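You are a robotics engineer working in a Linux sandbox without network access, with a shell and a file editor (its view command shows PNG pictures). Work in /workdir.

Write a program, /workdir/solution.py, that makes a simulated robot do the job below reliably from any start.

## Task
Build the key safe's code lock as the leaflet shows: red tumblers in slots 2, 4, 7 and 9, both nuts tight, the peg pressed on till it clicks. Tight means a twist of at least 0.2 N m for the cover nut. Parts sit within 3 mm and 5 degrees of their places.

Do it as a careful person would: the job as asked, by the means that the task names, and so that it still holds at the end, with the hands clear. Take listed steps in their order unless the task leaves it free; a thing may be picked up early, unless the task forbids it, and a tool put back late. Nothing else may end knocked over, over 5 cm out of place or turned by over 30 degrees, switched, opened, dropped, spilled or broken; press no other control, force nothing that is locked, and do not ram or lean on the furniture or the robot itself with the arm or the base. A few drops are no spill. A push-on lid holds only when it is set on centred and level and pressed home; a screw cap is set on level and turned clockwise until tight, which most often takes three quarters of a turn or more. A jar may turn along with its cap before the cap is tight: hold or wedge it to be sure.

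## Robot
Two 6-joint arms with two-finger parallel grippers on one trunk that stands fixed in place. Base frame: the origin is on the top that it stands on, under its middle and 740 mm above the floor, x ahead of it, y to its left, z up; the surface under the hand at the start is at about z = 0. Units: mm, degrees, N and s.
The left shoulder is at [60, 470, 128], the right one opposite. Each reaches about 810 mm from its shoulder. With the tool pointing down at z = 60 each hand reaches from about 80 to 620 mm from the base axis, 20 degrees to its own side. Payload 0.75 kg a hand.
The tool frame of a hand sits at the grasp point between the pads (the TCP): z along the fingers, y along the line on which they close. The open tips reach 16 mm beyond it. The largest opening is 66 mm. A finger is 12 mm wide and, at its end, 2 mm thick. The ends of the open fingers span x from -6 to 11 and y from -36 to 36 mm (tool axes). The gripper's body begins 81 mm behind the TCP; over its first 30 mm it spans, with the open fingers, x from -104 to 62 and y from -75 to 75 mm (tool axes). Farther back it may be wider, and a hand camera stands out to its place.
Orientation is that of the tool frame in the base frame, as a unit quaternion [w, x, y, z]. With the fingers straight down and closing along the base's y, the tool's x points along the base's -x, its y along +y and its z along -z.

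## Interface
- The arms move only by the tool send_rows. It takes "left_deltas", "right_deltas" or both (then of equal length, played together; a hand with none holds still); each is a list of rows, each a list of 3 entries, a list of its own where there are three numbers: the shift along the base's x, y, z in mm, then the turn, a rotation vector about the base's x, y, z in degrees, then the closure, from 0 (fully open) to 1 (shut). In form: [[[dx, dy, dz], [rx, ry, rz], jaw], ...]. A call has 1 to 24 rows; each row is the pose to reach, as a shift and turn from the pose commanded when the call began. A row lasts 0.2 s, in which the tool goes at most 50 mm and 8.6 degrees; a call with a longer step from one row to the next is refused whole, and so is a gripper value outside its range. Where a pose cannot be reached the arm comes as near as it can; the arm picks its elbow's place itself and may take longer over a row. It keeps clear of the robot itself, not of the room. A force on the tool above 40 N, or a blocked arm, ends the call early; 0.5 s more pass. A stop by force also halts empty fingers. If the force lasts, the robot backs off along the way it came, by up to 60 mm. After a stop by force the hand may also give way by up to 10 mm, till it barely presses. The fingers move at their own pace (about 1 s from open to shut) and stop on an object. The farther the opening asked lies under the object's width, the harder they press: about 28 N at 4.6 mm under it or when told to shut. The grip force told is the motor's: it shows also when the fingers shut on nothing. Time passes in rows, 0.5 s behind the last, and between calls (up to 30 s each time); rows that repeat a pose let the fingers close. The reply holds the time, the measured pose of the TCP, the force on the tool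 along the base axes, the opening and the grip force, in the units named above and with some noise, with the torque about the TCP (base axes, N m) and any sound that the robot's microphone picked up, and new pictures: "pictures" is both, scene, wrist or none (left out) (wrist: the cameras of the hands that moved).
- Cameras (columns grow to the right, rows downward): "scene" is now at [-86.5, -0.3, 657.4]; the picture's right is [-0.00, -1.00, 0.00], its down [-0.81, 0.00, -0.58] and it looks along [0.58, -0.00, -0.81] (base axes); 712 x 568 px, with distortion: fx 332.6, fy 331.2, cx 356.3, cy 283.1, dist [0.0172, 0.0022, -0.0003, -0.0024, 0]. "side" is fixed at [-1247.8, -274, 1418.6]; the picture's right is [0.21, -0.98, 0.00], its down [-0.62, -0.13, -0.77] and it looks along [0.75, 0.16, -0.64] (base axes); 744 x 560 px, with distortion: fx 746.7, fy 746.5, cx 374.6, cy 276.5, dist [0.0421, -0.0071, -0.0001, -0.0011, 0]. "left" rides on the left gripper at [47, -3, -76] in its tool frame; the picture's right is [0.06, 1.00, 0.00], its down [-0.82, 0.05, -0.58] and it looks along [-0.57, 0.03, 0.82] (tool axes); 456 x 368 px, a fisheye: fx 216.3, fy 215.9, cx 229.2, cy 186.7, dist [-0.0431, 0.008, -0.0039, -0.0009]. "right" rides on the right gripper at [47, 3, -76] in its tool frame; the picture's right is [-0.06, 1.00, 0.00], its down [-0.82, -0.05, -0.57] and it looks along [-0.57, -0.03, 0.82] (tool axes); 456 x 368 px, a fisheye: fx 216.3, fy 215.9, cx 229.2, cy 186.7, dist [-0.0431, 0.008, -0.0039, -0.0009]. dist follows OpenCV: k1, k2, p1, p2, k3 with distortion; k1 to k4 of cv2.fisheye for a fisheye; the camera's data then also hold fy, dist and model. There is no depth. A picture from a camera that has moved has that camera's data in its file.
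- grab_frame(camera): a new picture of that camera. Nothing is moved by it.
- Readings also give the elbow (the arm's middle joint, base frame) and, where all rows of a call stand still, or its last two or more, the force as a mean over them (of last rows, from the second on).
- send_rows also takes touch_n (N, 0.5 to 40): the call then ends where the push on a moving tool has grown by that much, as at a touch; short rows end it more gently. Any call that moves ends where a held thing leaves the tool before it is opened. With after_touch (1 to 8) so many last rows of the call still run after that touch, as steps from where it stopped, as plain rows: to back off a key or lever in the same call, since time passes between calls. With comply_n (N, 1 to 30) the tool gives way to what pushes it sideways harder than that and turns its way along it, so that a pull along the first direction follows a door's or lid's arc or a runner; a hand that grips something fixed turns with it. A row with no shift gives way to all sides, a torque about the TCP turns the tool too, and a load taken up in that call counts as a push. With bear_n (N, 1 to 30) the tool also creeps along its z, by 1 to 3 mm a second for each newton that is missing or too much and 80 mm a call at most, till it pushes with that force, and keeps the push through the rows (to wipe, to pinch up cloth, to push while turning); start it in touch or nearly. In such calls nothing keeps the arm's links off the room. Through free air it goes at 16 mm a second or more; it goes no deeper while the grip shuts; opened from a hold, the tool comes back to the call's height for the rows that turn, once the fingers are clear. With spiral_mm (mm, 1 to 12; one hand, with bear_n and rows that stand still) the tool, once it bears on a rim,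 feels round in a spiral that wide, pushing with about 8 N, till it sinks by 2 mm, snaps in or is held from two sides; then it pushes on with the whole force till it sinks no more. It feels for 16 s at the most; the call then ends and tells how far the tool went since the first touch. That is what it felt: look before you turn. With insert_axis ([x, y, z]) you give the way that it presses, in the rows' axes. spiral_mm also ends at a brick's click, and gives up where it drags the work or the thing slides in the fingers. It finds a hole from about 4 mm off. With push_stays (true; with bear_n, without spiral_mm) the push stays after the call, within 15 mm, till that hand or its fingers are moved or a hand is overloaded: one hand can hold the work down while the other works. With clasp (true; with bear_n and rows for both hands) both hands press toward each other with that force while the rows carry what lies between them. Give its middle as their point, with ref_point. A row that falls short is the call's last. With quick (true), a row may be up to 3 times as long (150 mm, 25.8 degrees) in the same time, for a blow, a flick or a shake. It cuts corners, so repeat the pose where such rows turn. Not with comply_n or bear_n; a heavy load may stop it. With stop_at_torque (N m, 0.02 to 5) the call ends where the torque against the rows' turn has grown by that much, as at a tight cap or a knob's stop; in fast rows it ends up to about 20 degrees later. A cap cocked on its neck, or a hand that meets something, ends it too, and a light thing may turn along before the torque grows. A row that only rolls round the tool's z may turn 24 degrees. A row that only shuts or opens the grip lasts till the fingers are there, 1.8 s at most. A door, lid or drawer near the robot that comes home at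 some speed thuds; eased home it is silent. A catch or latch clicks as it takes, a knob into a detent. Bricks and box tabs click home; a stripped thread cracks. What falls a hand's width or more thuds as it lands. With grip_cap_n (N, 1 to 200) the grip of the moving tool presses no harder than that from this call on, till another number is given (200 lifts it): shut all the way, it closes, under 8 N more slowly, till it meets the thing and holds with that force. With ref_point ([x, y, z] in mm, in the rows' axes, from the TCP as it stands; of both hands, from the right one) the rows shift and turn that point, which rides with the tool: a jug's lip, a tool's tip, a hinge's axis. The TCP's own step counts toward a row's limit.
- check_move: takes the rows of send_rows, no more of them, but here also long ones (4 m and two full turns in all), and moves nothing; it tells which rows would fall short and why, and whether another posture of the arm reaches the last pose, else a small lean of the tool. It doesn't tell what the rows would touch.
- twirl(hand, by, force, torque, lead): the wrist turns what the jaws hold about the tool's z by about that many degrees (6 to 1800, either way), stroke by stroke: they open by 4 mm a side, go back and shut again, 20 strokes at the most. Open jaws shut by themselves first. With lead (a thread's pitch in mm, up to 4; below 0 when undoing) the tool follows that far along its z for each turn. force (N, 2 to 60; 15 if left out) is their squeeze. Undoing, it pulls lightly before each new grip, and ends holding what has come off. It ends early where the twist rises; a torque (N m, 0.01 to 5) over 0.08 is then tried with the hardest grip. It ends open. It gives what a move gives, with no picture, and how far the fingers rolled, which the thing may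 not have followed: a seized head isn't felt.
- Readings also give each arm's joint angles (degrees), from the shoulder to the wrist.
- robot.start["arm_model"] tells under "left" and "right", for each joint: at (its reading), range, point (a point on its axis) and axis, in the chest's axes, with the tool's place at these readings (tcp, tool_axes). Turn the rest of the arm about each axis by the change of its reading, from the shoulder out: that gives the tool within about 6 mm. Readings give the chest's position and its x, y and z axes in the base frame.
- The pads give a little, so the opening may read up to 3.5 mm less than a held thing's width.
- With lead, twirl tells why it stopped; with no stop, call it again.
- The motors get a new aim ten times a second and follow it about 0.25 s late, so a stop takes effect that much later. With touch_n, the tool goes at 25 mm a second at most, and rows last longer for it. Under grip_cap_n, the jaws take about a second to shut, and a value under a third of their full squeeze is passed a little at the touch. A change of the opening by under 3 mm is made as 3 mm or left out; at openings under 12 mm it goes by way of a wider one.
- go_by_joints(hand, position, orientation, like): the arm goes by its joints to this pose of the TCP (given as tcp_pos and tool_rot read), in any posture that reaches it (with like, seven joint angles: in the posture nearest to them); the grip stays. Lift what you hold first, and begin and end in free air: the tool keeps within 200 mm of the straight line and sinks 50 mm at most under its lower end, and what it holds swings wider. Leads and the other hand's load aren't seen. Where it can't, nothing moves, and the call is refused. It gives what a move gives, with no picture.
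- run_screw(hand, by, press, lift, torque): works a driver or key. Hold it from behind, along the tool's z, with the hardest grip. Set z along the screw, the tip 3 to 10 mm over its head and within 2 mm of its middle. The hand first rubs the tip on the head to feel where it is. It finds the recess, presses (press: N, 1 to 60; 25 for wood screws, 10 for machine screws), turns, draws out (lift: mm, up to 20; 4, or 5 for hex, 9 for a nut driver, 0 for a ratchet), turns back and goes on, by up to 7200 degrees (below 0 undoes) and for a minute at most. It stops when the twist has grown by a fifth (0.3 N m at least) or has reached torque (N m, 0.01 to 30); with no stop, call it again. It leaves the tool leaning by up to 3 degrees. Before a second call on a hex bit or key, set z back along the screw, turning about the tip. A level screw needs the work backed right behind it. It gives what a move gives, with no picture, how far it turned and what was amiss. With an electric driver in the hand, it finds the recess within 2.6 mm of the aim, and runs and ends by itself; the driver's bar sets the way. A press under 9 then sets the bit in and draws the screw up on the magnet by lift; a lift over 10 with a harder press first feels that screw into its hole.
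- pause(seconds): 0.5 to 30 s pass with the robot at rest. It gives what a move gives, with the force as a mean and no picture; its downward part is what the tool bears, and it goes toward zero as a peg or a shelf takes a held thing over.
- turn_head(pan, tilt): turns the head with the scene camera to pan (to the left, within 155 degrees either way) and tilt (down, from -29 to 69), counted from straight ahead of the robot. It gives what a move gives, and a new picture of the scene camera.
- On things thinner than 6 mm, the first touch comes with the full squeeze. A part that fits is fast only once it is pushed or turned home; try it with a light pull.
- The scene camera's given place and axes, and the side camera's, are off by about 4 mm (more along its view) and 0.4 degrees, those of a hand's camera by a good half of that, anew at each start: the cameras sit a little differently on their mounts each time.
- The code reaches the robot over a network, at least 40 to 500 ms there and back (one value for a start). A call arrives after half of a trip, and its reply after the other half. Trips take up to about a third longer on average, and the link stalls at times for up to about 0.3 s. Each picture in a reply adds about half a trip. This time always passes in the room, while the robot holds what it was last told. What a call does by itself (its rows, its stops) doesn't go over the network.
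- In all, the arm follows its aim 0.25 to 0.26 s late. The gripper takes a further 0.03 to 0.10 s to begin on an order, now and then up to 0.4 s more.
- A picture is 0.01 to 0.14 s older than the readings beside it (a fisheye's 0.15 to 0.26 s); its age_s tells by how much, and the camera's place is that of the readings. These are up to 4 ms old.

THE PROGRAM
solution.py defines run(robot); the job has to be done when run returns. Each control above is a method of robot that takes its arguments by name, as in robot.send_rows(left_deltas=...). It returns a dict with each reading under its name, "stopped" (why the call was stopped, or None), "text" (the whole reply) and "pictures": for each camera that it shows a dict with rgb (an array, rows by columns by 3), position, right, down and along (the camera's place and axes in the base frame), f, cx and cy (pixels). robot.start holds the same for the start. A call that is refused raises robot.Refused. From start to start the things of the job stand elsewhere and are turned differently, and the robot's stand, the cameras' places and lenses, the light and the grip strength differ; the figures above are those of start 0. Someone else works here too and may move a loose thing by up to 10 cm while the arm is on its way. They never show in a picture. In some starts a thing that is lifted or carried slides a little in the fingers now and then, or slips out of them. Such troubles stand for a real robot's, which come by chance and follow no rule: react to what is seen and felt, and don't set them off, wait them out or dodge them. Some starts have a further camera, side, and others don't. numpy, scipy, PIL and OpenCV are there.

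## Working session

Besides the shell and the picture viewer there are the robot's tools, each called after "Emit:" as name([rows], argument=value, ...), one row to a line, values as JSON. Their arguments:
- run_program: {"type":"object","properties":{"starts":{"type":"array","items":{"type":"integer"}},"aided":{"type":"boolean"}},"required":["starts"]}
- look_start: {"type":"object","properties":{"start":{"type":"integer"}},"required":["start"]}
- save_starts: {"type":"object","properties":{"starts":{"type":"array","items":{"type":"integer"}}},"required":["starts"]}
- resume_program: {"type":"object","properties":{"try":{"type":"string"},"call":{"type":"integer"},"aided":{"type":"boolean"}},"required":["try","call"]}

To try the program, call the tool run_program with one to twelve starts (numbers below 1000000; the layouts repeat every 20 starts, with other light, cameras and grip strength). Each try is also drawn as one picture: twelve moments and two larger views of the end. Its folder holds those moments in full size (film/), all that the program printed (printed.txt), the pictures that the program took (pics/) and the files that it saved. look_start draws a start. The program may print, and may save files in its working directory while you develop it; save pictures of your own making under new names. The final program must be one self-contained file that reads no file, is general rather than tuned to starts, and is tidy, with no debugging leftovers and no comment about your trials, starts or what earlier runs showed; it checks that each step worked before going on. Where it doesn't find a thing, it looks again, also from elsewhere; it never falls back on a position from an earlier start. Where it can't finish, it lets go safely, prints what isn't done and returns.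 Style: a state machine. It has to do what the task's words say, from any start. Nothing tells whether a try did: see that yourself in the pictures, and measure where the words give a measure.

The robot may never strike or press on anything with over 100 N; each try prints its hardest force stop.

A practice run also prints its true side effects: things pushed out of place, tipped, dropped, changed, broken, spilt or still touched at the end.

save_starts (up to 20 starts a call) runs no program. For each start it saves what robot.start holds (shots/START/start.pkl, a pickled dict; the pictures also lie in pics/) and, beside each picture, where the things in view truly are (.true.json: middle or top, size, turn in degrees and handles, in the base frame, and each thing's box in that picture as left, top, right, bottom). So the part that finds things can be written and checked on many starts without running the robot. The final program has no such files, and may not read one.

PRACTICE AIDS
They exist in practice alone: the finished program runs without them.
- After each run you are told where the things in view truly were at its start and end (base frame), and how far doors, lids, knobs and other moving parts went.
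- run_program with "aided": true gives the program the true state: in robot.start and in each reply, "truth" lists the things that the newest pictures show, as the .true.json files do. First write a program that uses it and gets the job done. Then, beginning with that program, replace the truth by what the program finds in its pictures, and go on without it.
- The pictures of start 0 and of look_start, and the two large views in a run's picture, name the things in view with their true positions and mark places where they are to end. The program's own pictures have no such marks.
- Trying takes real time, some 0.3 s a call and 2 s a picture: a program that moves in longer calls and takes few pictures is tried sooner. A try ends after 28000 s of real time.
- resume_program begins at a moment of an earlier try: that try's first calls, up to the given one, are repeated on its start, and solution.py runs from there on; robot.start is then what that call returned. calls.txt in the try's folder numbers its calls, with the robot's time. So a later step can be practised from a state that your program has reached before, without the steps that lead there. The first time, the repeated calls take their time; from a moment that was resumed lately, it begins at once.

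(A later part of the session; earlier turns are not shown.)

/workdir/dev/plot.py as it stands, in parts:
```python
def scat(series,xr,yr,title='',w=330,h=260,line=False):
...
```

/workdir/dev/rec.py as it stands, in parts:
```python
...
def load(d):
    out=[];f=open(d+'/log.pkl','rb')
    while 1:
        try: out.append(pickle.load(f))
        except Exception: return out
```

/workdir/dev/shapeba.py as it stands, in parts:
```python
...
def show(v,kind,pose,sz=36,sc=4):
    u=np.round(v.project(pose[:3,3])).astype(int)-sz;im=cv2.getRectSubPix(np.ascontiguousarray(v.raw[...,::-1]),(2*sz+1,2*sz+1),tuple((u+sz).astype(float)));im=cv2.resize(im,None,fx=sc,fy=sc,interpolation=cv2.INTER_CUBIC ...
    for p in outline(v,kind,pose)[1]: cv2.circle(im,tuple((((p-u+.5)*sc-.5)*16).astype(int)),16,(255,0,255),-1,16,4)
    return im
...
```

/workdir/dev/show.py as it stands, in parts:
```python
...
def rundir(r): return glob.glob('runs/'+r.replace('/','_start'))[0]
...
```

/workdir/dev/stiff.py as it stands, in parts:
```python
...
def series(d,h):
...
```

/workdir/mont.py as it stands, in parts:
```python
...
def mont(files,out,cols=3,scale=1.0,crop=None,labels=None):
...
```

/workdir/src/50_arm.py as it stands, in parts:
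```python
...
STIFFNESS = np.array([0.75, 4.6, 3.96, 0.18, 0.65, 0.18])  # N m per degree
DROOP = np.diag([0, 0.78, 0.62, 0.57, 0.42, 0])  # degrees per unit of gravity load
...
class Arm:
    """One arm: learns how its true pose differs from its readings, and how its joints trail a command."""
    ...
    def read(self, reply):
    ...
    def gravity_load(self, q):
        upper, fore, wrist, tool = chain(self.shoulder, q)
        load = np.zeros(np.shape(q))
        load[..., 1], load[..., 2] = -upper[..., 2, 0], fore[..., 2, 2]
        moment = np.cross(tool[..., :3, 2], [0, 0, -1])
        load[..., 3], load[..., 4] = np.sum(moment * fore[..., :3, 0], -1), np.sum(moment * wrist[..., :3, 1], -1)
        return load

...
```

```bash
cd /workdir && cat dev/t.sh dev/sum.sh dev/hook.py dev/rec.py dev/calls.py dev/show.py dev/ed.py; bash dev/sum.sh 029
```

```text
t () 
{ 
    awk -v a=$2 -v b=$3 '{if(match($0,/#[0-9]+/)){n=substr($0,RSTART+1,RLENGTH-1)+0}} n>=a&&n<=b' runs/$1/trace.txt | cut -c1-140
}
for d in /workdir/runs/$1_*; do echo "== ${d##*/} $(grep -E '^[A-Z]+ #' $d/trace.txt | tail -1)"; grep -E 'lower|^PICK|^!!|^SEARCH|Error|^SET_DOWN|^SCREW|^TIGHTEN|^PRESS' $d/trace.txt | awk '/^PICK/{match($0,/\[[^]]*\]/);n=substr($0,RSTART+1,RLENGTH-2);sub(/tumbler /,"t",n);match($0,/\] [lr]/);printf " %s%s%s:",n,substr($0,RSTART+2,1),$2} /lower/{printf "%s", $2} /^SET_DOWN/{printf "v"} /^(SEARCH|SCREW|TIGHTEN|PRESS)/{printf " %s%s",$1,$2} /^!!|Error/{printf " {%s}",substr($0,4,70)}' | sed -E 's/(( \{[^}]*\})\2)\2+/\1.../g' | cut -c1-900; echo; done
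_N={'lock slide':SLIDE,'return spring':SPRING,'plain tumbler':BLUE,'code tumbler':RED,'lock cover':COVER,'cover nut':NUT,'key peg':PEG}
class _P(pickle.Pickler):
    def persistent_id(s,o):
        if isinstance(o,Kind): return o.name
        if isinstance(o,Rec): return 'robot'
class _U(pickle.Unpickler):
    def persistent_load(s,n): return s.robot if n=='robot' else [k for k in KINDS if k.name==n][0]
def _snap(job):
    parts=list({id(p):p for p in job.bench.parts+[job.part]+[s.part for s in job.steps]+job.blanks if p}.values())
    ix=lambda p:None if p is None else [id(x) for x in parts].index(id(p))
    t=job.transfer
    return dict(parts=[{**vars(p),'kind':p.kind.name} for p in parts],bench={**vars(job.bench),'parts':[ix(p) for p in job.bench.parts]},
      steps=[(ix(s.part),s.done,s.attempts) for s in job.steps],arms=[{k:v for k,v in vars(a).items() if k not in('robot','reply','picture')} for a in job.arms],
      part=ix(job.part),blanks=[ix(p) for p in job.blanks],transfer=t and {**vars(t),'arm':job.arms.index(t.arm),'part':None},
      rest={k:v for k,v in vars(job).items() if k not in('robot','bench','steps','arms','part','blanks','transfer')})
def _restore(job,d,reply=None):
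    parts=[Part(**{**p,'kind':[k for k in KINDS if k.name==p['kind']][0]}) for p in d['parts']];g=lambda i:None if i is None else parts[i]
    vars(job.bench).update(d['bench']);job.bench.parts=[g(i) for i in d['bench']['parts']]
    for s,(p,dn,at) in zip(job.steps,d['steps']): s.part,s.done,s.attempts=g(p),dn,at
    job.arms=[]
    for a in d['arms']:
        arm=Arm.__new__(Arm);vars(arm).update(a);arm.robot=job.robot;arm.reply=reply;arm.picture=None;job.arms.append(arm)
    job.part=g(d['part']);job.blanks=[g(i) for i in d['blanks']];vars(job).update(d['rest'])
    t=d['transfer'];job.transfer=t and Transfer(**{**t,'arm':job.arms[t['arm']],'part':job.part})
RESUME=None
def run(robot):
    global refine,print
    import builtins
    R=Rec(robot,RESUME);job=Job(R);F=open('trace.txt','w');T={'truth':[],'x0':None,'sc':[0,0]}
    def say(*a): builtins.print(*a,file=F,flush=True)
    print=lambda *a:say('!!',*a)
    def truth(kind,c):
        tr=R.truth
        import os;s=int(os.getcwd().split('start')[1].split('_')[0])%20;T['x0']=np.array([205 if s in(4,10,18) else 305 if s in(7,11,15,16) else 255,0,0])
        m=[t for t in tr if _N.get(t['name']) is kind]
        if not m or T['x0'] is None: return ''
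        t=min(m,key=lambda t:norm(t['centre']-T['x0']-c));return f"err{(c-(t['centre']-T['x0'])).round(1)} tt{t['tilt']}"
    f1=lambda x:np.round(x,1)
    def wrap(cls,name,after=None,before=None):
        f=getattr(cls,name)
        def g(s,*a,**k):
            if before: before(s,*a)
            r=f(s,*a,**k)
            if after: after(s,r,*a)
            return r
        setattr(cls,name,g)
    if RESUME:
        def wake(s):
            d=[o for n,k,o in load('/workdir/runs/'+RESUME[0]) if n=='note' and k=='state' and o['n']==RESUME[1]][0]
            _restore(s,d['snap'],robot.start);T['x0']=d['x0'];return State[RESUME[2] if len(RESUME)>2 else d['state']]
        Job.wake=wake
    for st in list(State)[:-1]:
        def before(s,st=st):
            R.note('state',state=st.name,n=R.n,snap=_snap(s),x0=T['x0']);t=s.transfer
            x=''
            if eval(open('/workdir/dev/stop.txt').read(),dict(t=R.clock,job=s,state=st.name)): raise KeyboardInterrupt
            if st is State.INSPECT: x=f'{s.part.kind.name} {f1(s.part.centre)}'
            if st is State.PICK: x=f'{t.arm.side} w{t.width} o{t.opening} c{t.cost:.1f} tilt {tilt_of(s.part.pose@t.grasp):.0f}/{tilt_of(t.goal@t.grasp):.0f} {"seat" if t.to_seat else "stage"} pad{f1(carry(t.grasp,PAD)[0])}'
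            say(f'{st.name} #{R.n} t{R.clock:.0f} [{s.step.name if s.step else ""}]',x)
        wrap(Job,st.name.lower(),before=before)
    def looked(a,v,b):
        R.note('view',n=R.n,side=a.side,pose=v.pose,clear=np.packbits(v.clear),case=b.case,tool=a.tool());v.n=R.n
    wrap(Arm,'look',looked)
    def reg0(b,v,*a): T['g']=v.pose.copy()
    def reg(b,r,v,*a):
        d=gap(T['g'],v.pose);p=norm(carry(v.pose,[0,0,110])-carry(T['g'],[0,0,110]))
        if r is None or p>1.5: say(f'  reg #{R.n}','NONE' if r is None else f'{p:.1f} {f1(d)}')
    wrap(Bench,'register',reg,reg0)
    wrap(Job,'find_anew',lambda s,r,*a:[say(f'  found #{R.n} {p.kind.name} {f1(p.centre)} t{tilt_of(p.pose):.0f} s{p.score:.2f}',truth(p.kind,p.centre)) for p in r])
    r0=refine
    def refine(views,kind,pose,*a):
        import sys
        p,sc=r0(views,kind,pose,*a);who=sys._getframe(1).f_code.co_name
        if who!='match':
            R.note('fit',who=who,views=[getattr(v,'n',0) for v in views],kind=kind.name,guess=pose,pose=p,score=sc);T.setdefault('sc',[]).append(sc)
            if who!='watch_load': say(f'  {who} #{R.n} d{f1(gap(pose,p))} s{sc:.2f}',truth(kind,p[:3,3]))
        return p,sc
    def watched(s,r):
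        say(f'  load #{R.n} h{f1(gap(inv(s.transfer.grasp),s.held))} s{T["sc"][-2]:.2f}/{T["sc"][-1]:.2f} o{s.transfer.arm.opening} seat{f1(gap(s.seat_pose(),s.part.pose)[:3])}',truth(s.part.kind,s.part.centre))
    wrap(Job,'watch_load',watched)
    wrap(Job,'lower',lambda s,r,pose,a,b,c:say(f'  lower {"+" if r<b+2 else "-"} {f1(gap(s.seat_pose() if s.transfer.to_seat else pose,s.transfer.arm.tool()@s.held)[:3])} F{s.transfer.arm.reply[s.transfer.arm.side+"_contact_force"]}'))
    wrap(Arm,'push',lambda a,r,n:say(f'  push {n} tip{f1(carry(a.tool(),TIP)[0])} F{a.reply[a.side+"_contact_force"]} {extra(a.reply)}'))
    wrap(Arm,'roll',lambda a,r,n,*x:n!=-STROKE and say(f'  roll {n} {r} q{a.q[5]:.1f} M{a.reply[a.side+"_moment"][2]} o{a.opening}'))
    try: job.run()
    except KeyboardInterrupt: say('STOPPED')
    except Exception: say(traceback.format_exc());builtins.print(traceback.format_exc()[-500:])
    builtins.print('done',sum(s.done for s in job.steps),'calls',R.n,'attempts',[s.attempts for s in job.steps])
import pickle, time, traceback
np.set_printoptions(precision=2,suppress=True,linewidth=200,formatter={'float':lambda x:'%g'%round(x+0.0,2)})
def _pack(o):
    if not isinstance(o,dict) or not o.get('pictures'): return o
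    return {**o,'pictures':{c:{**p,'rgb':cv2.imencode('.png',np.asarray(p['rgb']),[16,1])[1]} for c,p in o['pictures'].items()}}
def unpack(p): return p if p['rgb'].ndim==3 else {**p,'rgb':cv2.imdecode(p['rgb'],1)}
class Rec:
    def __init__(s,r,resume=None): s.r=r;s.start=r.start;s.Refused=r.Refused;s.f=open('log.pkl','wb');s.n=resume[1] if resume else 0;s.clock=0;s.truth=r.start.get('truth') or [];s.dump('start',{},{**s.start,'n':s.n})
    def dump(s,n,k,o): pickle.dump((n,k,_pack(o)),s.f);s.f.flush()
    def note(s,tag,**k): s.dump('note',tag,k)
    def __getattr__(s,n):
        def f(**k):
            s.n+=1
            try: o=getattr(s.r,n)(**k)
            except s.Refused as e: s.dump(n,k,str(e));raise
            s.clock=o.get('clock',s.clock)
            if o.get('pictures'): s.truth=o.get('truth') or []
            s.dump(n,k,{**o,'n':s.n});return o
        return f
def extra(o):
    return ' | '.join(l for l in o['text'].split('\n') if not l.startswith(('clock','left_','right_','chest','head pan','left joints allow','right joints allow','stops so far','hardest press')))
def load(d):
    out=[];f=open(d+'/log.pkl','rb')
    while 1:
        try: out.append(pickle.load(f))
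        except Exception: return out
# calls.py RUN a b : the calls with readings
exec(open('dev/show.py').read())
L=load(rundir(sys.argv[1]));a,b=map(int,sys.argv[2:4]);n=0
for name,k,o in L:
    if name=='note': continue
    n=o['n'] if isinstance(o,dict) else n+1
    if not a<=n<=b: continue
    if isinstance(o,str): print(n,name,'REFUSED',o[:150]);continue
    s=k.get('hand') or ('left' if 'left_deltas' in k else 'right' if 'right_deltas' in k else None)
    if not s: print(n,name);continue
    r=k.get(s+'_deltas');print(n,name[:4],s[0],r and (len(r),np.round(r[-1][0]+r[-1][1],1),round(r[-1][2],2)),'p',o[s+'_tcp_pos'],'F',o[s+'_contact_force'],'M',o[s+'_moment'][2],'o',o[s+'_opening'],extra(o)[:220])
# usage: show.py RUN n n n ... [z=zoom] [c=cols] [raw]
exec(open('dev/lib.py').read())
def rundir(r): return glob.glob('runs/'+r.replace('/','_start'))[0]
def index(r):
    L=load(rundir(r));C={o['n']:(n,k,o) for n,k,o in L if n!='note' and isinstance(o,dict)}
    V={o['n']:o for n,k,o in L if n=='note' and k=='view'};F=[o for n,k,o in L if n=='note' and k=='fit'];S=[o for n,k,o in L if n=='note' and k=='state']
    return C,V,F,S
KN={k.name:k for k in KINDS}
def getview(C,V,n):
    v=View(unpack(C[n][2]['pictures'][V[n]['side']]));v.pose=V[n]['pose'];v.clear=np.unpackbits(V[n]['clear'])[:v.clear.size].reshape(v.clear.shape);v.raw=unpack(C[n][2]['pictures'][V[n]['side']])['rgb'];v.n=n;return add_cues(v)
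def tile(v,fits,z,size=380,centre=None):
    im=v.raw[...,::-1];c=v.project(centre if centre is not None else fits[0][1][:3,3]) if z>1 else None
    if z>1: M=np.array([[z,0,size/2-z*c[0]],[0,z,size/2-z*c[1]]]);im=cv2.warpAffine(im,M,(size,size),flags=cv2.INTER_CUBIC)
    else: M=np.eye(3)[:2];im=im.copy()
    for (k,p),col in zip(fits,itertools.cycle([(0,255,0),(255,0,255),(0,200,255)])):
        for x in np.vstack([outline(v,k,p)[1],bore_rim(v,k,p)[1]]): cv2.circle(im,tuple(np.round(M@np.r_[x,1]).astype(int).tolist()),1 if z>1 else 0,col,-1)
    return im
if __name__=='__main__' and sys.argv[0].endswith('show.py'):
    a=sys.argv[2:];z=float(([x[2:] for x in a if x[:2]=='z=']or[1])[0]);cols=int(([x[2:] for x in a if x[:2]=='c=']or[3])[0]);ims=[];lab=[];r=sys.argv[1];C,V,F,S=index(r)
    for x in a:
        if '/' in x: r=x;C,V,F,S=index(x)
        if not x.isdigit(): continue
        n=int(x);lab.append(f'{r} {n}')
        if n not in V: ims.append(unpack(list(C[n][2]['pictures'].values())[0])['rgb'][...,::-1].copy());continue
        fits=[(KN[f['kind']],f['pose']) for f in F if n in f['views']];ctr=None
        if not fits:
            s=([s for s in S if s['n']>=n]or S[-1:])[0]['snap'];fits=[(KN[s['parts'][i]['kind']],s['parts'][i]['pose']) for i in s['bench']['parts']]
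            s=[s for s in S if s['n']<n][-1]['snap'];ctr=s['parts'][s['part']]['pose'][:3,3]
        v=getview(C,V,n);ims.append(tile(v,[] if 'raw' in a else fits,z,centre=ctr if ctr is not None else fits[0][1][:3,3]))
    mont(ims,'tmp/a.png',cols,labels=lab)
import glob
def sub(f,*pairs):
    p=f if '/' in f else glob.glob(f'/workdir/src/{f}*')[0];s=open(p).read()
    for a,b in zip(pairs[::2],pairs[1::2]):
        if '…' in a:
            x,y=a.split('…');assert s.count(x)==1,(s.count(x),x);i=s.index(x);j=s.index(y,i+len(x));s=s[:i]+b+s[j:]
        else: assert s.count(a)==1,(s.count(a),a);s=s.replace(a,b)
    open(p,'w').write(s)
== 029_start23 FINISH #643 t1213 [] 
 slider#12:++ springr#34:------ {seat: the spring does not go in}v- springr#64:++ t2l#86:++ t4l#109:+ t7l#130:-++ t9l#154:++ t1l#174:++ t3l#194:++ t5r#215:++ t6l#239:++ t8l#260:---++ t0l#294:v- t0l#309:++ coverr#331:++ left nutr#356:++ SCREW#374 TIGHTEN#426 right nutr#464:++ SCREW#478 TIGHTEN#531 pegr#591:v- pegl#605:---++ PRESS#635 {the lock is built}

== 029_start24 FINISH #575 t979 [right nut] 
 slider#12:++ springr#36:+ t2l#54:-++ t4l#78:++ t7l#99:-++ t9l#121:++ t1l#142:++ t3l#161:-++ t5l#185:++ t6l#205:++ t8l#224:++ t0l#244:++ coverr#266:++ left nutl#287:++ SCREW#304 TIGHTEN#356 right nutr#416:-++ SCREW#435 TIGHTEN#486 {tighten: the grip missed the nut} {recover: stopped in row 4 (right hand): the force on the tool passed i} {recover: it found no way there; nothing moved} {recover: it found no way there; nothing moved}... {the hands are not parked: it found no way there; nothing moved} {not done: right nut, peg}

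== 029_start37 FINISH #1064 t1679 [] 
 slidel#12: {pick: the fingers do not get round the slide} slidel#25:++ springl#43: {pick: the fingers do not get round the spring} {plan: no room to take the spring} springl#63:v- springl#82:v+ springl#97:++ t2l#117:++ t4l#136:v- t4l#148:---------- {seat: the tumbler 4 does not go in}v+ t4l#196:-++ t7l#226:v+ t7l#242:------++ t9l#286:----++ t1l#321:---++ t3l#349:v- t3r#361:v+ t3r#377:++ t5l#397:-++ t6l#419:++ t8l#440:-++ SEARCH#462 t0r#468:------++ coverr#507:++++-------- {seat: the cover does not go in}v- coverr#557:++------++-- {seat: the cover does not go in}v- coverr#606:++++++++------ {seat: the cover does not go in}v- coverr#667:+++-+-++++----- {seat: the cover does not go in}v- coverr#729:++++ left nutr#761:++ SCREW#777 TIGHTEN#829 right nutr#853: {pick: the nut is not where it was} right nutr#859:++ SCREW#874 TIGHTEN#927 pegr#987:---------- {seat: the peg does not go in}v+ pegr#

== 029_start38 PICK #1202 t1996 [left nut] left w26 o40 c0.7 tilt 0/0 stage pad[0 0 1]
 slidel#12:+-++--++ springl#67:v- springr#80:v+ springr#96:--++ t2l#120:++ t4l#140:-++ t7l#164:++ t9l#183:------++ t1l#221:++ t3l#241:----++ t5l#274:++ t6l#295:++ t8l#315:++ t0l#335:++ coverr#356:++-++ left nutl#390:v+ left nutl#406:v+ left nutl#419:v- left nutl#432:v+ left nutl#447:v+ left nutl#461:v+ left nutl#475:v+ left nutl#491:v+ left nutl#505:v+ left nutl#517:v+ left nutl#529:v+ left nutl#544:v+ left nutl#557:v+ left nutl#569:v+ left nutl#581:v+ left nutl#593:v+ left nutl#607:v+ left nutl#620:v+ left nutl#634:v- left nutl#646:v+ left nutl#660:v+ left nutl#674:v+ left nutl#687:v+ left nutl#699:v+ left nutl#712:v+ left nutl#726:v+ left nutl#739:v+ left nutl#752:v+ left nutl#764:v- left nutl#776:v+ left nutl#792:v+ left nutl#805:v+ left nutl#818:v+ left nutl#831:v+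 left nutl#843:v+ left nutl#856:v- left nutl#867:v+ left nutl#879:v+ left nutl#892:v+ left nutl#905:v+ left nutl#918:v+ l
```

```bash
cd /workdir && . dev/t.sh; t 029_start37 148 225
```

```text
  found #148 red tumbler [125.8 59.7 26.1] t0 s0.92 err[-0.2 -0.3 0.1] tt0
  found #148 blue tumbler [73.4 27 26.2] t0 s0.86 err[0.4 0 0.2] tt0
PLAN #148 t292 [tumbler 4] 
PICK #148 t292 [tumbler 4] left w8 o22 c0.4 tilt 0/0 seat pad[0 0 7]
  follow_part #149 d[-0.1 0.4 0 0.3 0.2 0.3] s0.99 err[-0.3 0.1 0.1] tt0
  follow_part #150 d[0 0.1 0 0.1 0.1 0.1] s0.96 err[-0.2 0.2 0.2] tt0
  follow_part #152 d[0 0 0 -0.1 0.1 0] s0.97 err[-0.2 0.1 0.2] tt0
  load #154 h[-1.1 0 -1.2 0.1 0.8 0] s0.99/0.99 o7.0 seat[98.4 87.1 19.1] err[0.4 -0.2 0.1] tt0
SEAT #154 t304 [tumbler 4] 
  load #155 h[-1 -0.1 -1.2 0.1 0.8 0.1] s0.98/0.98 o7.0 seat[-0.5 0.3 42.5] err[-0.4 0 0.5] tt2
  load #156 h[-1.1 -0.1 -1.2 0.1 0.3 -0.1] s0.92/0.93 o7.0 seat[-0.3 1.1 23] err[-0.3 -0.2 0] tt1
  load #157 h[-1.1 -0.1 -1.3 0.1 0.5 -0.1] s0.98/0.98 o7.0 seat[-0.7 0.1 19.6] err[-0.6 -0.1 -0.4] tt1
  lower - [0.4 -0.8 12.3] F[-2.2, 5.2, 4.6]
  reg #160 1.5 [-0.1 0.5 -1.4 0.2 0 -0.2]
  load #160 h[-1.1 0 -1.3 0 0.1 -0.1] s0.98/0.98 o7.0 seat[-0.2 -0.6 18.2] err[0 0.1 -1.8] tt1
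  lower - [0.1 -2.3 16.9] F[3.4, -10.1, 1.9]
  load #162 h[-1 0.1 -1.3 -0.1 0.2 0.1] s0.99/0.99 o7.0 seat[0.5 -3 19.1] err[-0.3 -0.3 0.1] tt1
  lower - [1.4 -2.8 15.2] F[3.8, -7.5, 1.6]
  load #164 h[-1 -0.1 -1.3 0.2 0.4 -0.2] s0.87/0.90 o7.0 seat[-0.2 0 14.3] err[0 -0.2 -0.7] tt0
  lower - [-0.1 -0.9 12] F[-1.0, 2.7, 6.2]
  load #167 h[-1.1 0.1 -1.3 -0.1 0 0.2] s0.98/0.97 o7.0 seat[-0.9 -2.8 18.3] err[0.2 0 -0.7] tt1
  lower - [-1.7 -5.2 13.7] F[1.3, -5.3, 5.3]
  load #170 h[-1.1 0.1 -1.3 -0.1 0.3 0.1] s0.97/0.97 o7.0 seat[0.8 -2.7 18.6] err[-0.9 0 -1.4] tt0
  lower - [1.3 -2.3 12.8] F[3.7, -7.6, 12.3]
  load #173 h[-0.9 -0.1 -1.3 0 1.3 0.1] s0.78/0.80 o7.0 seat[-0.7 1 14] err[-0.4 -0.2 -1] tt0
  lower - [1.7 0.6 13.2] F[0.5, 0.3, 10.9]
  load #176 h[-1.1 0.2 -1.3 -0.2 0.2 0] s0.97/0.97 o7.0 seat[0.8 -0.6 16.3] err[0.1 0.2 -0.7] tt1
  lower - [0.7 -2.5 13.1] F[2.2, -5.7, 10.8]
  load #179 h[-1 -0.1 -1.3 0.1 0.6 -0.1] s0.97/0.98 o7.0 seat[0.6 0 13.6] err[-0.2 -0.2 -0.4] tt1
  lower - [3.1 -0.5 13.7] F[0.0, 2.0, 8.5]
  load #182 h[-1.1 0.1 -1.3 0 0.1 0] s0.99/0.99 o7.0 seat[-2.2 2.1 13.7] err[0.1 -0.1 -0.3] tt1
  lower - [-1.2 -0.7 12.2] F[3.0, -5.8, 11.3]
  load #185 h[-1.1 0.2 -1.3 -0.2 0.4 0.2] s0.99/0.99 o7.0 seat[-0.2 -1.4 32] err[0.1 0.3 -1] tt0
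!! seat: the tumbler 4 does not go in
RECOVER #185 t334 [tumbler 4] 
SET_DOWN #187 t336 [tumbler 4] 
  load #188 h[-0.1 -0.1 0 0.2 0.1 0] s0.99/1.00 o7.0 seat[96.5 82.6 12.3] err[-0.4 -0.7 -0.7] tt0
  load #189 h[-0.1 -0.1 0 0.2 0.1 -0.1] s0.99/0.99 o7.0 seat[97.5 84.2 -6.7] err[0.5 -0.3 -0.7] tt1
  lower + [0.8 -1.7 -0.1] F[2.4, -5.2, 10.3]
INSPECT #194 t344 [tumbler 4] red tumbler [125.9 58.5 22.5]
  found #196 red tumbler [126 57.9 25.9] t0 s0.96 err[0 -0.1 -0.1] tt0
  found #196 blue tumbler [73 26.9 25.9] t0 s0.88 err[0 -0.1 -0.1] tt0
PLAN #196 t349 [tumbler 4] 
PICK #196 t349 [tumbler 4] left w8 o22 c0.4 tilt 0/0 seat pad[0 0 7]
  follow_part #197 d[0.1 0.2 0 0.6 0.1 0.6] s0.98 err[0 0 -0.1] tt0
  follow_part #198 d[-0.1 0.2 0 -0.1 0.1 -1.1] s0.97 err[0 0.2 -0.1] tt0
  follow_part #200 d[0 0.1 0 0.2 0.3 0.6] s0.96 err[0 0.2 -0.1] tt0
  load #202 h[-0.2 0.1 0.5 -0.1 0 0.2] s0.99/0.99 o7.0 seat[97.8 83.5 18.8] err[0.6 0.2 -0.2] tt0
SEAT #202 t360 [tumbler 4] 
  load #203 h[-0.2 0.1 0.5 0 0.2 0.2] s0.99/0.99 o7.0 seat[2.3 -0.5 38.4] err[-0.8 -0.7 0.4] tt1
  load #204 h[-0.1 -0.1 0.5 0 -0.1 -0.2] s0.99/0.99 o7.0 seat[1.6 0.2 21.7] err[-0.5 0 -0.3] tt1
  load #205 h[-0.1 0.1 0.5 -0.2 0.3 0.2] s0.97/0.98 o7.0 seat[0.9 0.4 16.6] err[-0.1 0.2 -0.4] tt1
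  lower - [0.8 -1.3 13.1] F[5.3, -11.9, 6.3]
  load #208 h[-0.1 0.2 0.5 -0.3 0.3 0.2] s0.96/0.97 o7.0 seat[-0.1 0.5 16.8] err[-0.1 -0.7 -0.2] tt1
  lower + [-0.5 0.7 8.3] F[-0.7, 0.4, 2.6]
  lower + [-0.8 0.5 4.3] F[-1.7, 4.6, 1.6]
  load #213 h[0.1 0 0.5 0 0.9 -0.1] s0.76/0.56 o7.0 seat[-1 0 4.4] err[-0.9 -0.2 -0.6] tt1
CHECK #215 t373 [tumbler 4] 
  check #218 d[-0.1 -0.2 0.2 0.5 -0.5 0.2] s0.96 err[0 -0.4 0.2] tt0
SURVEY #218 t383 [tumbler 7] 
CHOOSE #220 t386 [tumbler 7] 
INSPECT #220 t386 [tumbler 7] peg [0 37.5 50]
SURVEY #222 t394 [tumbler 7] 
CHOOSE #224 t398 [tumbler 7] 
INSPECT #224 t398 [tumbler 7] red tumbler [35.6 371 7]
```

```bash
cd /workdir && ls dev; cat dev/lib.py; python dev/calls.py 029/37 154 186
```

```text
an2.py
an3.py
ba.py
calls.py
cam0.py
e1.py
e2.py
e3.py
e4.py
e5.py
e6.py
e7.py
e8.py
e9.py
ed.py
exp_ident.py
exp_views.py
fingerba.py
hook.py
ikfit.py
kfit.py
kin0.py
lib.py
mkload.py
mkset.py
plot.py
quant.py
quant2.py
rec.py
shapeba.py
show.py
showpair.py
stiff.py
stop.txt
sum.sh
t.sh
t_close.py
t_plan.py
t_scene.py
t_true.py
import sys,pickle,json,glob,re;sys.path.insert(0,'.');from mont import mont
for f in sorted(glob.glob('src/[1-8]*.py')): exec(compile(open(f).read(),f,'exec'))
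exec(open('dev/rec.py').read())
NAMES={'lock slide':SLIDE,'return spring':SPRING,'plain tumbler':BLUE,'code tumbler':RED,'lock cover':COVER,'cover nut':NUT,'key peg':PEG}
TR=[]
for l in open('tmp/truth.txt'):
    if l.startswith('=='): TR.append([])
    else: m=re.match(r'\s*(\w+ \w+)\s+(\[.*?\])',l);TR[-1].append((NAMES[m[1]],np.array(eval(m[2]))))
def X0(s): s%=20;return 205 if s in(4,10,18) else 305 if s in(7,11,15,16) else 255
def pics(L): return [(i,c,p) for i,(n,k,o) in enumerate(L) if n!='note' and isinstance(o,dict) for c,p in (o.get('pictures') or {}).items()]
154 send l (4, array([0.8, -3, 48.3, -1.7, -1.5, 0.2]), 1.0) p [382.6, 59.0, 75.5] F [-0.6, 0.4, -4.3] M 0.06 o 7.0 
155 send l (11, array([-100.9, -81.9, 5.8, -2.5, 1.1, 60.1]), 1.0) p [284.9, -25.5, 98.4] F [2.0, -4.4, 3.0] M -0.11 o 7.0 
156 send l (3, array([1.2, 0.8, -20.2, 0.7, 0.3, 0.3]), 1.0) p [284.8, -24.9, 79.3] F [-0.2, 1.4, 2.6] M 0.02 o 7.0 
157 send l (2, array([1.5, 0.6, -5.4, 0, 0.6, -0.5]), 1.0) p [284.8, -25.7, 75.7] F [0.6, -0.8, 2.7] M 0.11 o 7.0 
158 send l (1, array([0.1, -0.3, -6.6, 0, -0.3, 0]), 1.0) p [285.6, -26.8, 68.9] F [-0.2, -2.1, 3.0] M 0.06 o 7.0 
159 send l (1, array([-3.3, -1.6, -2.9, 0, 0, -0.4]), 1.0) p [285.8, -26.6, 68.4] F [-2.2, 5.2, 4.6] M 0.05 o 7.0 
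160 send l (2, array([1.2, -2.8, 27.2, -2, -0.7, 0.7]), 1.0) p [285.4, -27.4, 75.7] F [3.5, -8.5, -2.5] M -0.1 o 7.0 
161 send l (1, array([2.4, 3, -11.6, 0.4, 0.7, -0.1]), 1.0) p [285.7, -28.9, 74.2] F [3.4, -10.1, 1.9] M 0.13 o 7.0 
162 send l (2, array([1.1, -2.5, -1.1, 0.5, 0.2, 0]), 1.0) p [285.9, -29.3, 75.2] F [-6.6, 14.4, -1.9] M 0.09 o 7.0 
163 send l (1, array([-1.2, 1.8, -1.3, -0.2, -0.3, 0.6]), 1.0) p [286.7, -29.1, 71.4] F [3.8, -7.5, 1.6] M -0.08 o 7.0 
164 send l (2, array([0.6, 2, 9, -0.2, 0.1, -0.5]), 1.0) p [285.3, -25.8, 70.5] F [3.3, -9.2, -2.3] M 0.1 o 7.0 
165 send l (1, array([-0.5, -0.5, -6.4, 0.2, -0.4, -0.5]), 1.0) p [285.6, -26.4, 68.7] F [5.9, -14.6, 1.8] M 0.16 o 7.0 
166 send l (1, array([0.2, 1.3, -16.5, 1.3, 0.6, 0.3]), 1.0) p [285.3, -26.6, 68.2] F [-1.0, 2.7, 6.2] M -0.01 o 7.0 
167 send l (2, array([-4.4, -6, 27.1, -1.9, -0.8, -0.1]), 1.0) p [284.0, -28.9, 74.5] F [-1.2, 4.5, -4.4] M -0.09 o 7.0 
168 send l (1, array([2.6, 5.1, -24.5, 1.6, 1.4, 0.9]), 1.0) p [283.5, -31.0, 69.8] F [2.1, -7.4, 11.7] M -0.06 o 7.0 
169 send l (1, array([1.1, -1, 10.5, -1.2, -0.7, -0.6]), 1.0) p [283.5, -31.1, 69.8] F [1.3, -5.3, 5.3] M 0.06 o 7.0 
170 send l (2, array([2.8, -2.3, 11.6, -0.4, -0.2, 0]), 1.0) p [286.6, -29.0, 75.8] F [-4.9, 8.6, -3.4] M 0.09 o 7.0 
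171 send l (1, array([-4.2, 0.4, -8.9, 0.4, -0.1, 0]), 1.0) p [287.0, -28.5, 69.8] F [5.2, -11.1, 1.9] M -0.06 o 7.0 
172 send l (1, array([-1.5, 0.5, -15.4, 1.2, 0.5, -0.1]), 1.0) p [286.9, -28.5, 69.8] F [3.7, -7.6, 12.3] M -0.09 o 7.0 
173 send l (2, array([0.8, 2, 22.7, -1.2, -0.4, 0]), 1.0) p [285.0, -24.9, 70.5] F [3.2, -7.2, -2.7] M 0.04 o 7.0 
174 send l (1, array([-2.1, -1.1, -6.9, 0.1, -1, 0.1]), 1.0) p [287.0, -25.3, 69.8] F [6.7, -13.9, 2.8] M -0.05 o 7.0 
175 send l (1, array([-0.5, 1, -16.3, 1.3, 0.5, 0]), 1.0) p [286.9, -25.2, 69.8] F [0.5, 0.3, 10.9] M -0.04 o 7.0 
176 send l (2, array([0.2, -4.8, 13.3, -0.7, -0.1, 0]), 1.0) p [286.0, -27.1, 73.2] F [-5.0, 15.0, -2.5] M -0.08 o 7.0 
177 send l (1, array([4, 4.2, -10.2, 0.3, 1.3, 0]), 1.0) p [286.1, -28.7, 69.9] F [-2.2, 2.4, 4.9] M 0.07 o 7.0 
178 send l (1, array([-4.3, -2, -3.1, 0.1, -0.1, 0]), 1.0) p [286.1, -28.8, 69.8] F [2.2, -5.7, 10.8] M -0.08 o 7.0 
179 send l (2, array([7.1, 3, 23.4, -1.3, -0.6, 0.6]), 1.0) p [286.1, -25.9, 69.6] F [3.4, -7.9, -2.7] M -0.02 o 7.0 
180 send l (1, array([-4.7, -0.7, -20.1, 1.6, 0.2, -0.7]), 1.0) p [288.3, -26.3, 69.8] F [1.6, -0.4, 5.9] M -0.05 o 7.0 
181 send l (1, array([-0.1, 0, -4, 0, 0.2, -0.5]), 1.0) p [288.4, -26.4, 69.8] F [0.0, 2.0, 8.5] M 0.09 o 7.0 
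182 send l (2, array([-3.4, -0.9, 22.9, -1.2, -0.5, 0]), 1.0) p [283.2, -24.4, 69.8] F [2.5, -6.0, -2.8] M 0.04 o 7.0 
183 send l (1, array([5.2, 1.4, -6.5, -0.3, 0.5, 0.4]), 1.0) p [284.0, -27.0, 68.5] F [4.2, -12.5, 2.1] M 0.12 o 7.0 
184 send l (1, array([-0.5, 1, -16.2, 1.3, 0.6, 0.1]), 1.0) p [284.3, -26.8, 68.3] F [3.0, -5.8, 11.3] M 0.05 o 7.0 
185 send l (3, array([2.5, -2.9, 45.2, -1.8, -1, 0.3]), 1.0) p [285.4, -27.8, 88.5] F [-0.6, 0.2, -4.0] M -0.05 o 7.0 
186 send l (1, array([0, 0, 0, 0, 0, 0]), 1.0) p [285.4, -27.8, 88.5] F [-0.5, -0.6, -4.3] M -0.03 o 7.0 
```

```bash
cd /workdir && cat dev/plot.py; head -40 dev/quant2.py; head -50 dev/e9.py; python - <<'E'
exec(open('dev/show.py').read())
L=load(rundir('029/37'))
for n,k,o in L:
    if n!='note' and isinstance(o,dict) and o['n']==160: print(o['text']);print([x for x in o])
E
```

```text
def scat(series,xr,yr,title='',w=330,h=260,line=False):
    im=np.full((h,w,3),255,np.uint8)
    f=lambda x,y:(int((x-xr[0])/(xr[1]-xr[0])*w),int(h-(y-yr[0])/(yr[1]-yr[0])*h))
    for t in np.linspace(*xr,5): cv2.line(im,f(t,yr[0]),f(t,yr[1]),(215,)*3);cv2.putText(im,'%g'%t,(f(t,0)[0]+2,h-4),0,.35,(0,0,0))
    for t in np.linspace(*yr,5): cv2.line(im,f(xr[0],t),f(xr[1],t),(215,)*3);cv2.putText(im,'%g'%t,(2,f(0,t)[1]+11),0,.35,(0,0,0))
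    for (xs,ys),c in zip(series,[(200,0,0),(0,0,220),(0,150,0),(0,140,200),(150,0,150),(0,0,0)]*5):
        ps=[f(x,y) for x,y in zip(xs,ys)]
        for p in ps: cv2.circle(im,p,1,c,-1)
        if line: cv2.polylines(im,[np.array(ps)],False,c)
    cv2.putText(im,title,(w//2,14),0,.5,(0,0,0));cv2.rectangle(im,(0,0),(w-1,h-1),(0,0,0));return im
__name__='x';exec(open('dev/stiff.py').read())
def data(ds,hs):
    C=[];E=[];T=[]
    for d in ds:
        for h in hs:
            sh,(q,c,tau,dq,hop,t)=series('runs/'+d,h);C.append(c);E.append(q-c);T.append(chain(sh,c)[3])
    return np.vstack(C),np.vstack(E),np.vstack(T)
for ds,hs in((('019_start0','020_start0'),('right',)),(('013_start0','013_start20','014_start0'),('left','right'))):
    C,E,T=data(ds,hs);r=Rotation.from_matrix(T[:,:3,:3]);qu=r.as_quat();qu*=np.sign(qu[:,1:2])
    F={**{'p%d'%i:T[:,i,3] for i in range(3)},**{'q%d'%i:C[:,i] for i in range(6)},**{'quat%d'%i:qu[:,i]*114.59 for i in range(4)},**{'eu%d'%i:r.as_euler('xyz',degrees=True)[:,i] for i in range(3)},**{'rv%d'%i:r.as_rotvec(degrees=True)[:,i] for i in range(3)},**{'m%d%d'%(i,j):T[:,i,j]*57.3 for i in range(3) for j in range(3)}}
    fr=np.arange(.4,8,.001)
    for j in(3,4):
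        e=(E[:,j]-np.median(E[:,j])).clip(-.5,.5);e-=e.mean();res=[]
        for k,v in F.items():
            p=np.abs(np.exp(2j*np.pi*fr[:,None]*v)@e)/len(e)/e.std()*1.41;res.append((p.max().round(2),k,(1/fr[p.argmax()]).round(3)))
        print(j,len(e),e.std().round(2),*['%s %s %s |'%x for x in sorted(res)[::-1][:6]])
K=np.array([.75,4.6,3.96,.18,.65,.18])
def pecks(a,T,n,sd):
    rng=np.random.default_rng(1);out=[]
    for k in range(n):
        o=rng.normal(size=2)*sd
        a.drive(a.joints(shift(*o,3)@T));e0=gap(T,a.tool())
        a.drive(a.joints(shift(*o,-4)@T));e=gap(T,a.tool());out.append(np.r_[o,e0[:3],e[:3],a.reply[a.side+'_contact_force'][2]])
    out=np.array(out);a.robot.note('pecks',out=out);print(out[out[:,7].argsort()][:,[0,1,5,6,7,8]].round(1).tolist());return out
def go(robot):
    o=robot.send_rows(right_deltas=[[[0,0,40],[0,0,0],0],[[0,0,80],[0,0,0],0],[[0,0,80],[0,0,0],0]],pictures='both');robot.start={**o,'pictures':{**robot.start['pictures'],**o['pictures']}}
    L,R=setup(robot);a=R
    P=shift(110.4,-200.3,25)
    G,Q=choose(a,P,shift(0,0,80+13),range(0,360,30),-8,ends=range(0,360,30));H=pick(a,P,G,18,'key peg');place(a,H,shift(0,0,5)@Q,8,18,'key peg',False)
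    T=Q@inv(H);out=pecks(a,T,24,.5);c=out[out[:,7].argmin(),5:7]
    for k in range(10):
        a.drive(a.joints(shift(*c,3)@T));a.drive(a.joints(shift(*c,-4)@T))
        if gap(T,a.tool())[2]<-1.8: break
    st(a,'in','key peg',Q[:3,3])
    for f in range(4,40,3):
        T=a.tool();J=np.array([gap(T,a.tool(a.q+s)) for s in np.eye(6)*.01]).T*100
        a.drive(a.q+J[2]*-f*.0573/K,picture=True);st(a,'press %d'%f,'key peg',Q[:3,3])
        if 'click' in a.reply['text']: break
    a.move(a.joints(shift(0,0,.3)@a.tool()));let_go(a,18,'key peg',Q)
clock: 311.7
left_tcp_pos: [285.4, -27.4, 75.7]
left_tool_rot: [0.012, 0.018, 1.0, 0.005]
left_contact_force: [3.5, -8.5, -2.5]
left_moment: [0.09, 0.08, -0.1]
left_opening: 7.0
left_gripper_force: 25.5
left_joint angles: [66.2, 42.8, 0.0, 53.4, -1.5, 83.7, 64.2]
left_elbow: [160.0, 244.0, 307.9]
right_tcp_pos: [372.4, -425.8, 223.8]
right_tool_rot: [0.0, 0.002, 1.0, 0.0]
right_contact_force: [6.7, 2.2, 2.5]
right_moment: [-0.03, 0.04, 0.12]
right_opening: 66.1
right_gripper_force: 0.1
right_joint angles: [8.1, -8.3, 0.0, 100.2, 0.0, 88.2, 8.2]
right_elbow: [75.8, -468.0, 433.0]
left joints allow a turn about the tool's z of: [240.0, -110.0]
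chest position: [-0.1, 0.0, 128.0]
chest axes: [[1.0, 0.0, 0.0], [0.0, 1.0, 0.0], [0.0, 0.0, 1.0]]
head pan, tilt: [-1.5, 51.7]
['stopped', 'text', 'clock', 'left_tcp_pos', 'left_tool_rot', 'left_contact_force', 'left_moment', 'left_opening', 'left_gripper_force', 'left_joint angles', 'left_elbow', 'right_tcp_pos', 'right_tool_rot', 'right_contact_force', 'right_moment', 'right_opening', 'right_gripper_force', 'right_joint angles', 'right_elbow', "left joints allow a turn about the tool's z of", 'chest position', 'chest axes', 'head pan, tilt', 'truth', 'pictures', 'n']
```

```bash
cd /workdir && cat dev/stiff.py; cat dev/quant.py
```

```text
exec(open('dev/lib.py').read())
def pose(p,q): T=shift(*p);T[:3,:3]=Rotation.from_quat(np.roll(q,-1)).as_matrix();return T
def jac(sh,q): T=chain(sh,q)[3];return np.array([gap(T,chain(sh,q+s)[3]) for s in np.eye(6)*.01]).T*100
def series(d,h):
    sh=np.array([60,470*(1 if h=='left' else -1),128.]);cmd=None;out=[];pq=None;pc=None
    for n,k,o in load(d):
        if n=='note' or not isinstance(o,dict) or h+'_tcp_pos' not in o: continue
        q=inverse_chain(sh,pose(o[h+'_tcp_pos'],o[h+'_tool_rot']));mv=False
        if n=='go_by_joints' and k['hand']==h: cmd=pose(k['position'],k['orientation']);mv=True
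        elif n=='send_rows' and h+'_deltas' in k and cmd is not None: r=k[h+'_deltas'][-1];cmd=nudge(cmd,np.r_[r[0],r[1]]);mv=True
        if mv:
            J=jac(sh,q);tau=J.T@np.r_[np.array(o[h+'_contact_force'])/1000*180/np.pi,o[h+'_moment']]
            c=inverse_chain(sh,cmd);out.append((q,c,tau,q-pq,[n=='go_by_joints']*6,[o['clock']]*6))
        pq=q
    return sh,np.array(out,float).transpose(1,0,2)
if __name__=='__main__':
  for d in sys.argv[1:]:
    for h in('left','right'):
        sh,(q,c,tau,dq,hop,t)=series(d,h);e=c-q;up,fo,wr,to=chain(sh,q);print(d,h,len(q))
        m=np.cross(to[:,:3,2],[0,0,-1])
        for j in range(6):
            ax=[up[:,:3,2]*0+[0,0,1],up[:,:3,1],up[:,:3,1],fo[:,:3,0],wr[:,:3,1],to[:,:3,2]][j]
            g=np.c_[np.sum(m*ax,1),fo[:,2,2]*(j in(1,2)),np.sin(np.radians(q[:,1]+11.2))*(j==1)]
            A=np.c_[e[:,j],g];x=np.linalg.lstsq(A,-tau[:,j],rcond=None)[0];r=(A@x+tau[:,j])/x[0]
            big=np.abs(dq[:,j])>.3;s=np.sign(dq[:,j])
            B=np.c_[s,g][big];y=np.linalg.lstsq(B,e[big,j],rcond=None)[0];r2=B@y-e[big,j]
            print(' ',j,'K',x[0].round(2),'g',-x[1:]/x[0],'res',r.std().round(3),'| band,g',y,'res',(1.48*np.median(np.abs(r2))).round(3),r2.std().round(3))
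__name__='x';exec(open('dev/stiff.py').read());exec(open('dev/plot.py').read())
sh=np.array([60,-470,128.]);R=[]
for d in('019','020'):
    N=[o for n,k,o in load(f'runs/{d}_start0') if n=='note'];c0,q0=N[0]['c'],N[0]['q'];J=jac(sh,q0)
    C=np.array([o['c'] for o in N]);A=np.array([o['A'] for o in N])[:,[0,1,3,4,5,6]]-[0,0,90,0,0,0];Q=(A+np.array([o['q'] for o in N]))/2
    e=(Q-C)*[0,0,0,1,1,0];e[:,:3]=-np.linalg.solve(J[:3,:3],J[:3]@e.T).T
    cm=np.array([gap(DOWN,T) for T in chain(sh,C)[3]]);R.append((cm,cm+e@J.T,np.array([o['j'] for o in N])))
ims=[]
for cm,t,j in R:
    for a in(3,4): ims.append(scat([(cm[j==i,a]-cm[0,a].round(),t[j==i,a]-cm[0,a].round()) for i in range(6)],(-1.6,1.6),(-1.6,1.6),'axis %d'%a,420,420))
    ims.append(scat([(t[j==i,3]-cm[0,3].round(),t[j==i,4]-cm[0,4].round()) for i in range(6)],(-1.6,1.6),(-1.6,1.6),'target rx ry',420,420));print(cm[0])
mont(ims,'tmp/a.png',3)
```

```bash
cd /workdir && cat > dev/fr.py <<'E'
__name__='x';exec(open('dev/stiff.py').read());exec(open('dev/plot.py').read())
class A: pass
def gl(sh,q): a=A();a.shoulder=sh;return Arm.gravity_load(a,q)
ims=[]
for d,h in (('029_start37','left'),('029_start24','left')):
    sh,(q,c,tau,dq,hop,t)=series('runs/'+d,h);e=c-q+gl(sh,q)@DROOP.T
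    for j in (0,1,2,4): ims.append(scat([(np.arcsinh(dq[:,j]/.1),e[:,j])],(-6,6),(-2,2),f'{d[-2:]} j{j}',400,300))
    for j in (0,1,2,4): ims.append(scat([(np.arcsinh(dq[:,j]/.1),-tau[:,j]/STIFFNESS[j])],(-6,6),(-2,2),f'{d[-2:]} tau j{j}',400,300))
mont(ims,'tmp/a.png',4)
E
python dev/fr.py
```

```text
(no output)
```

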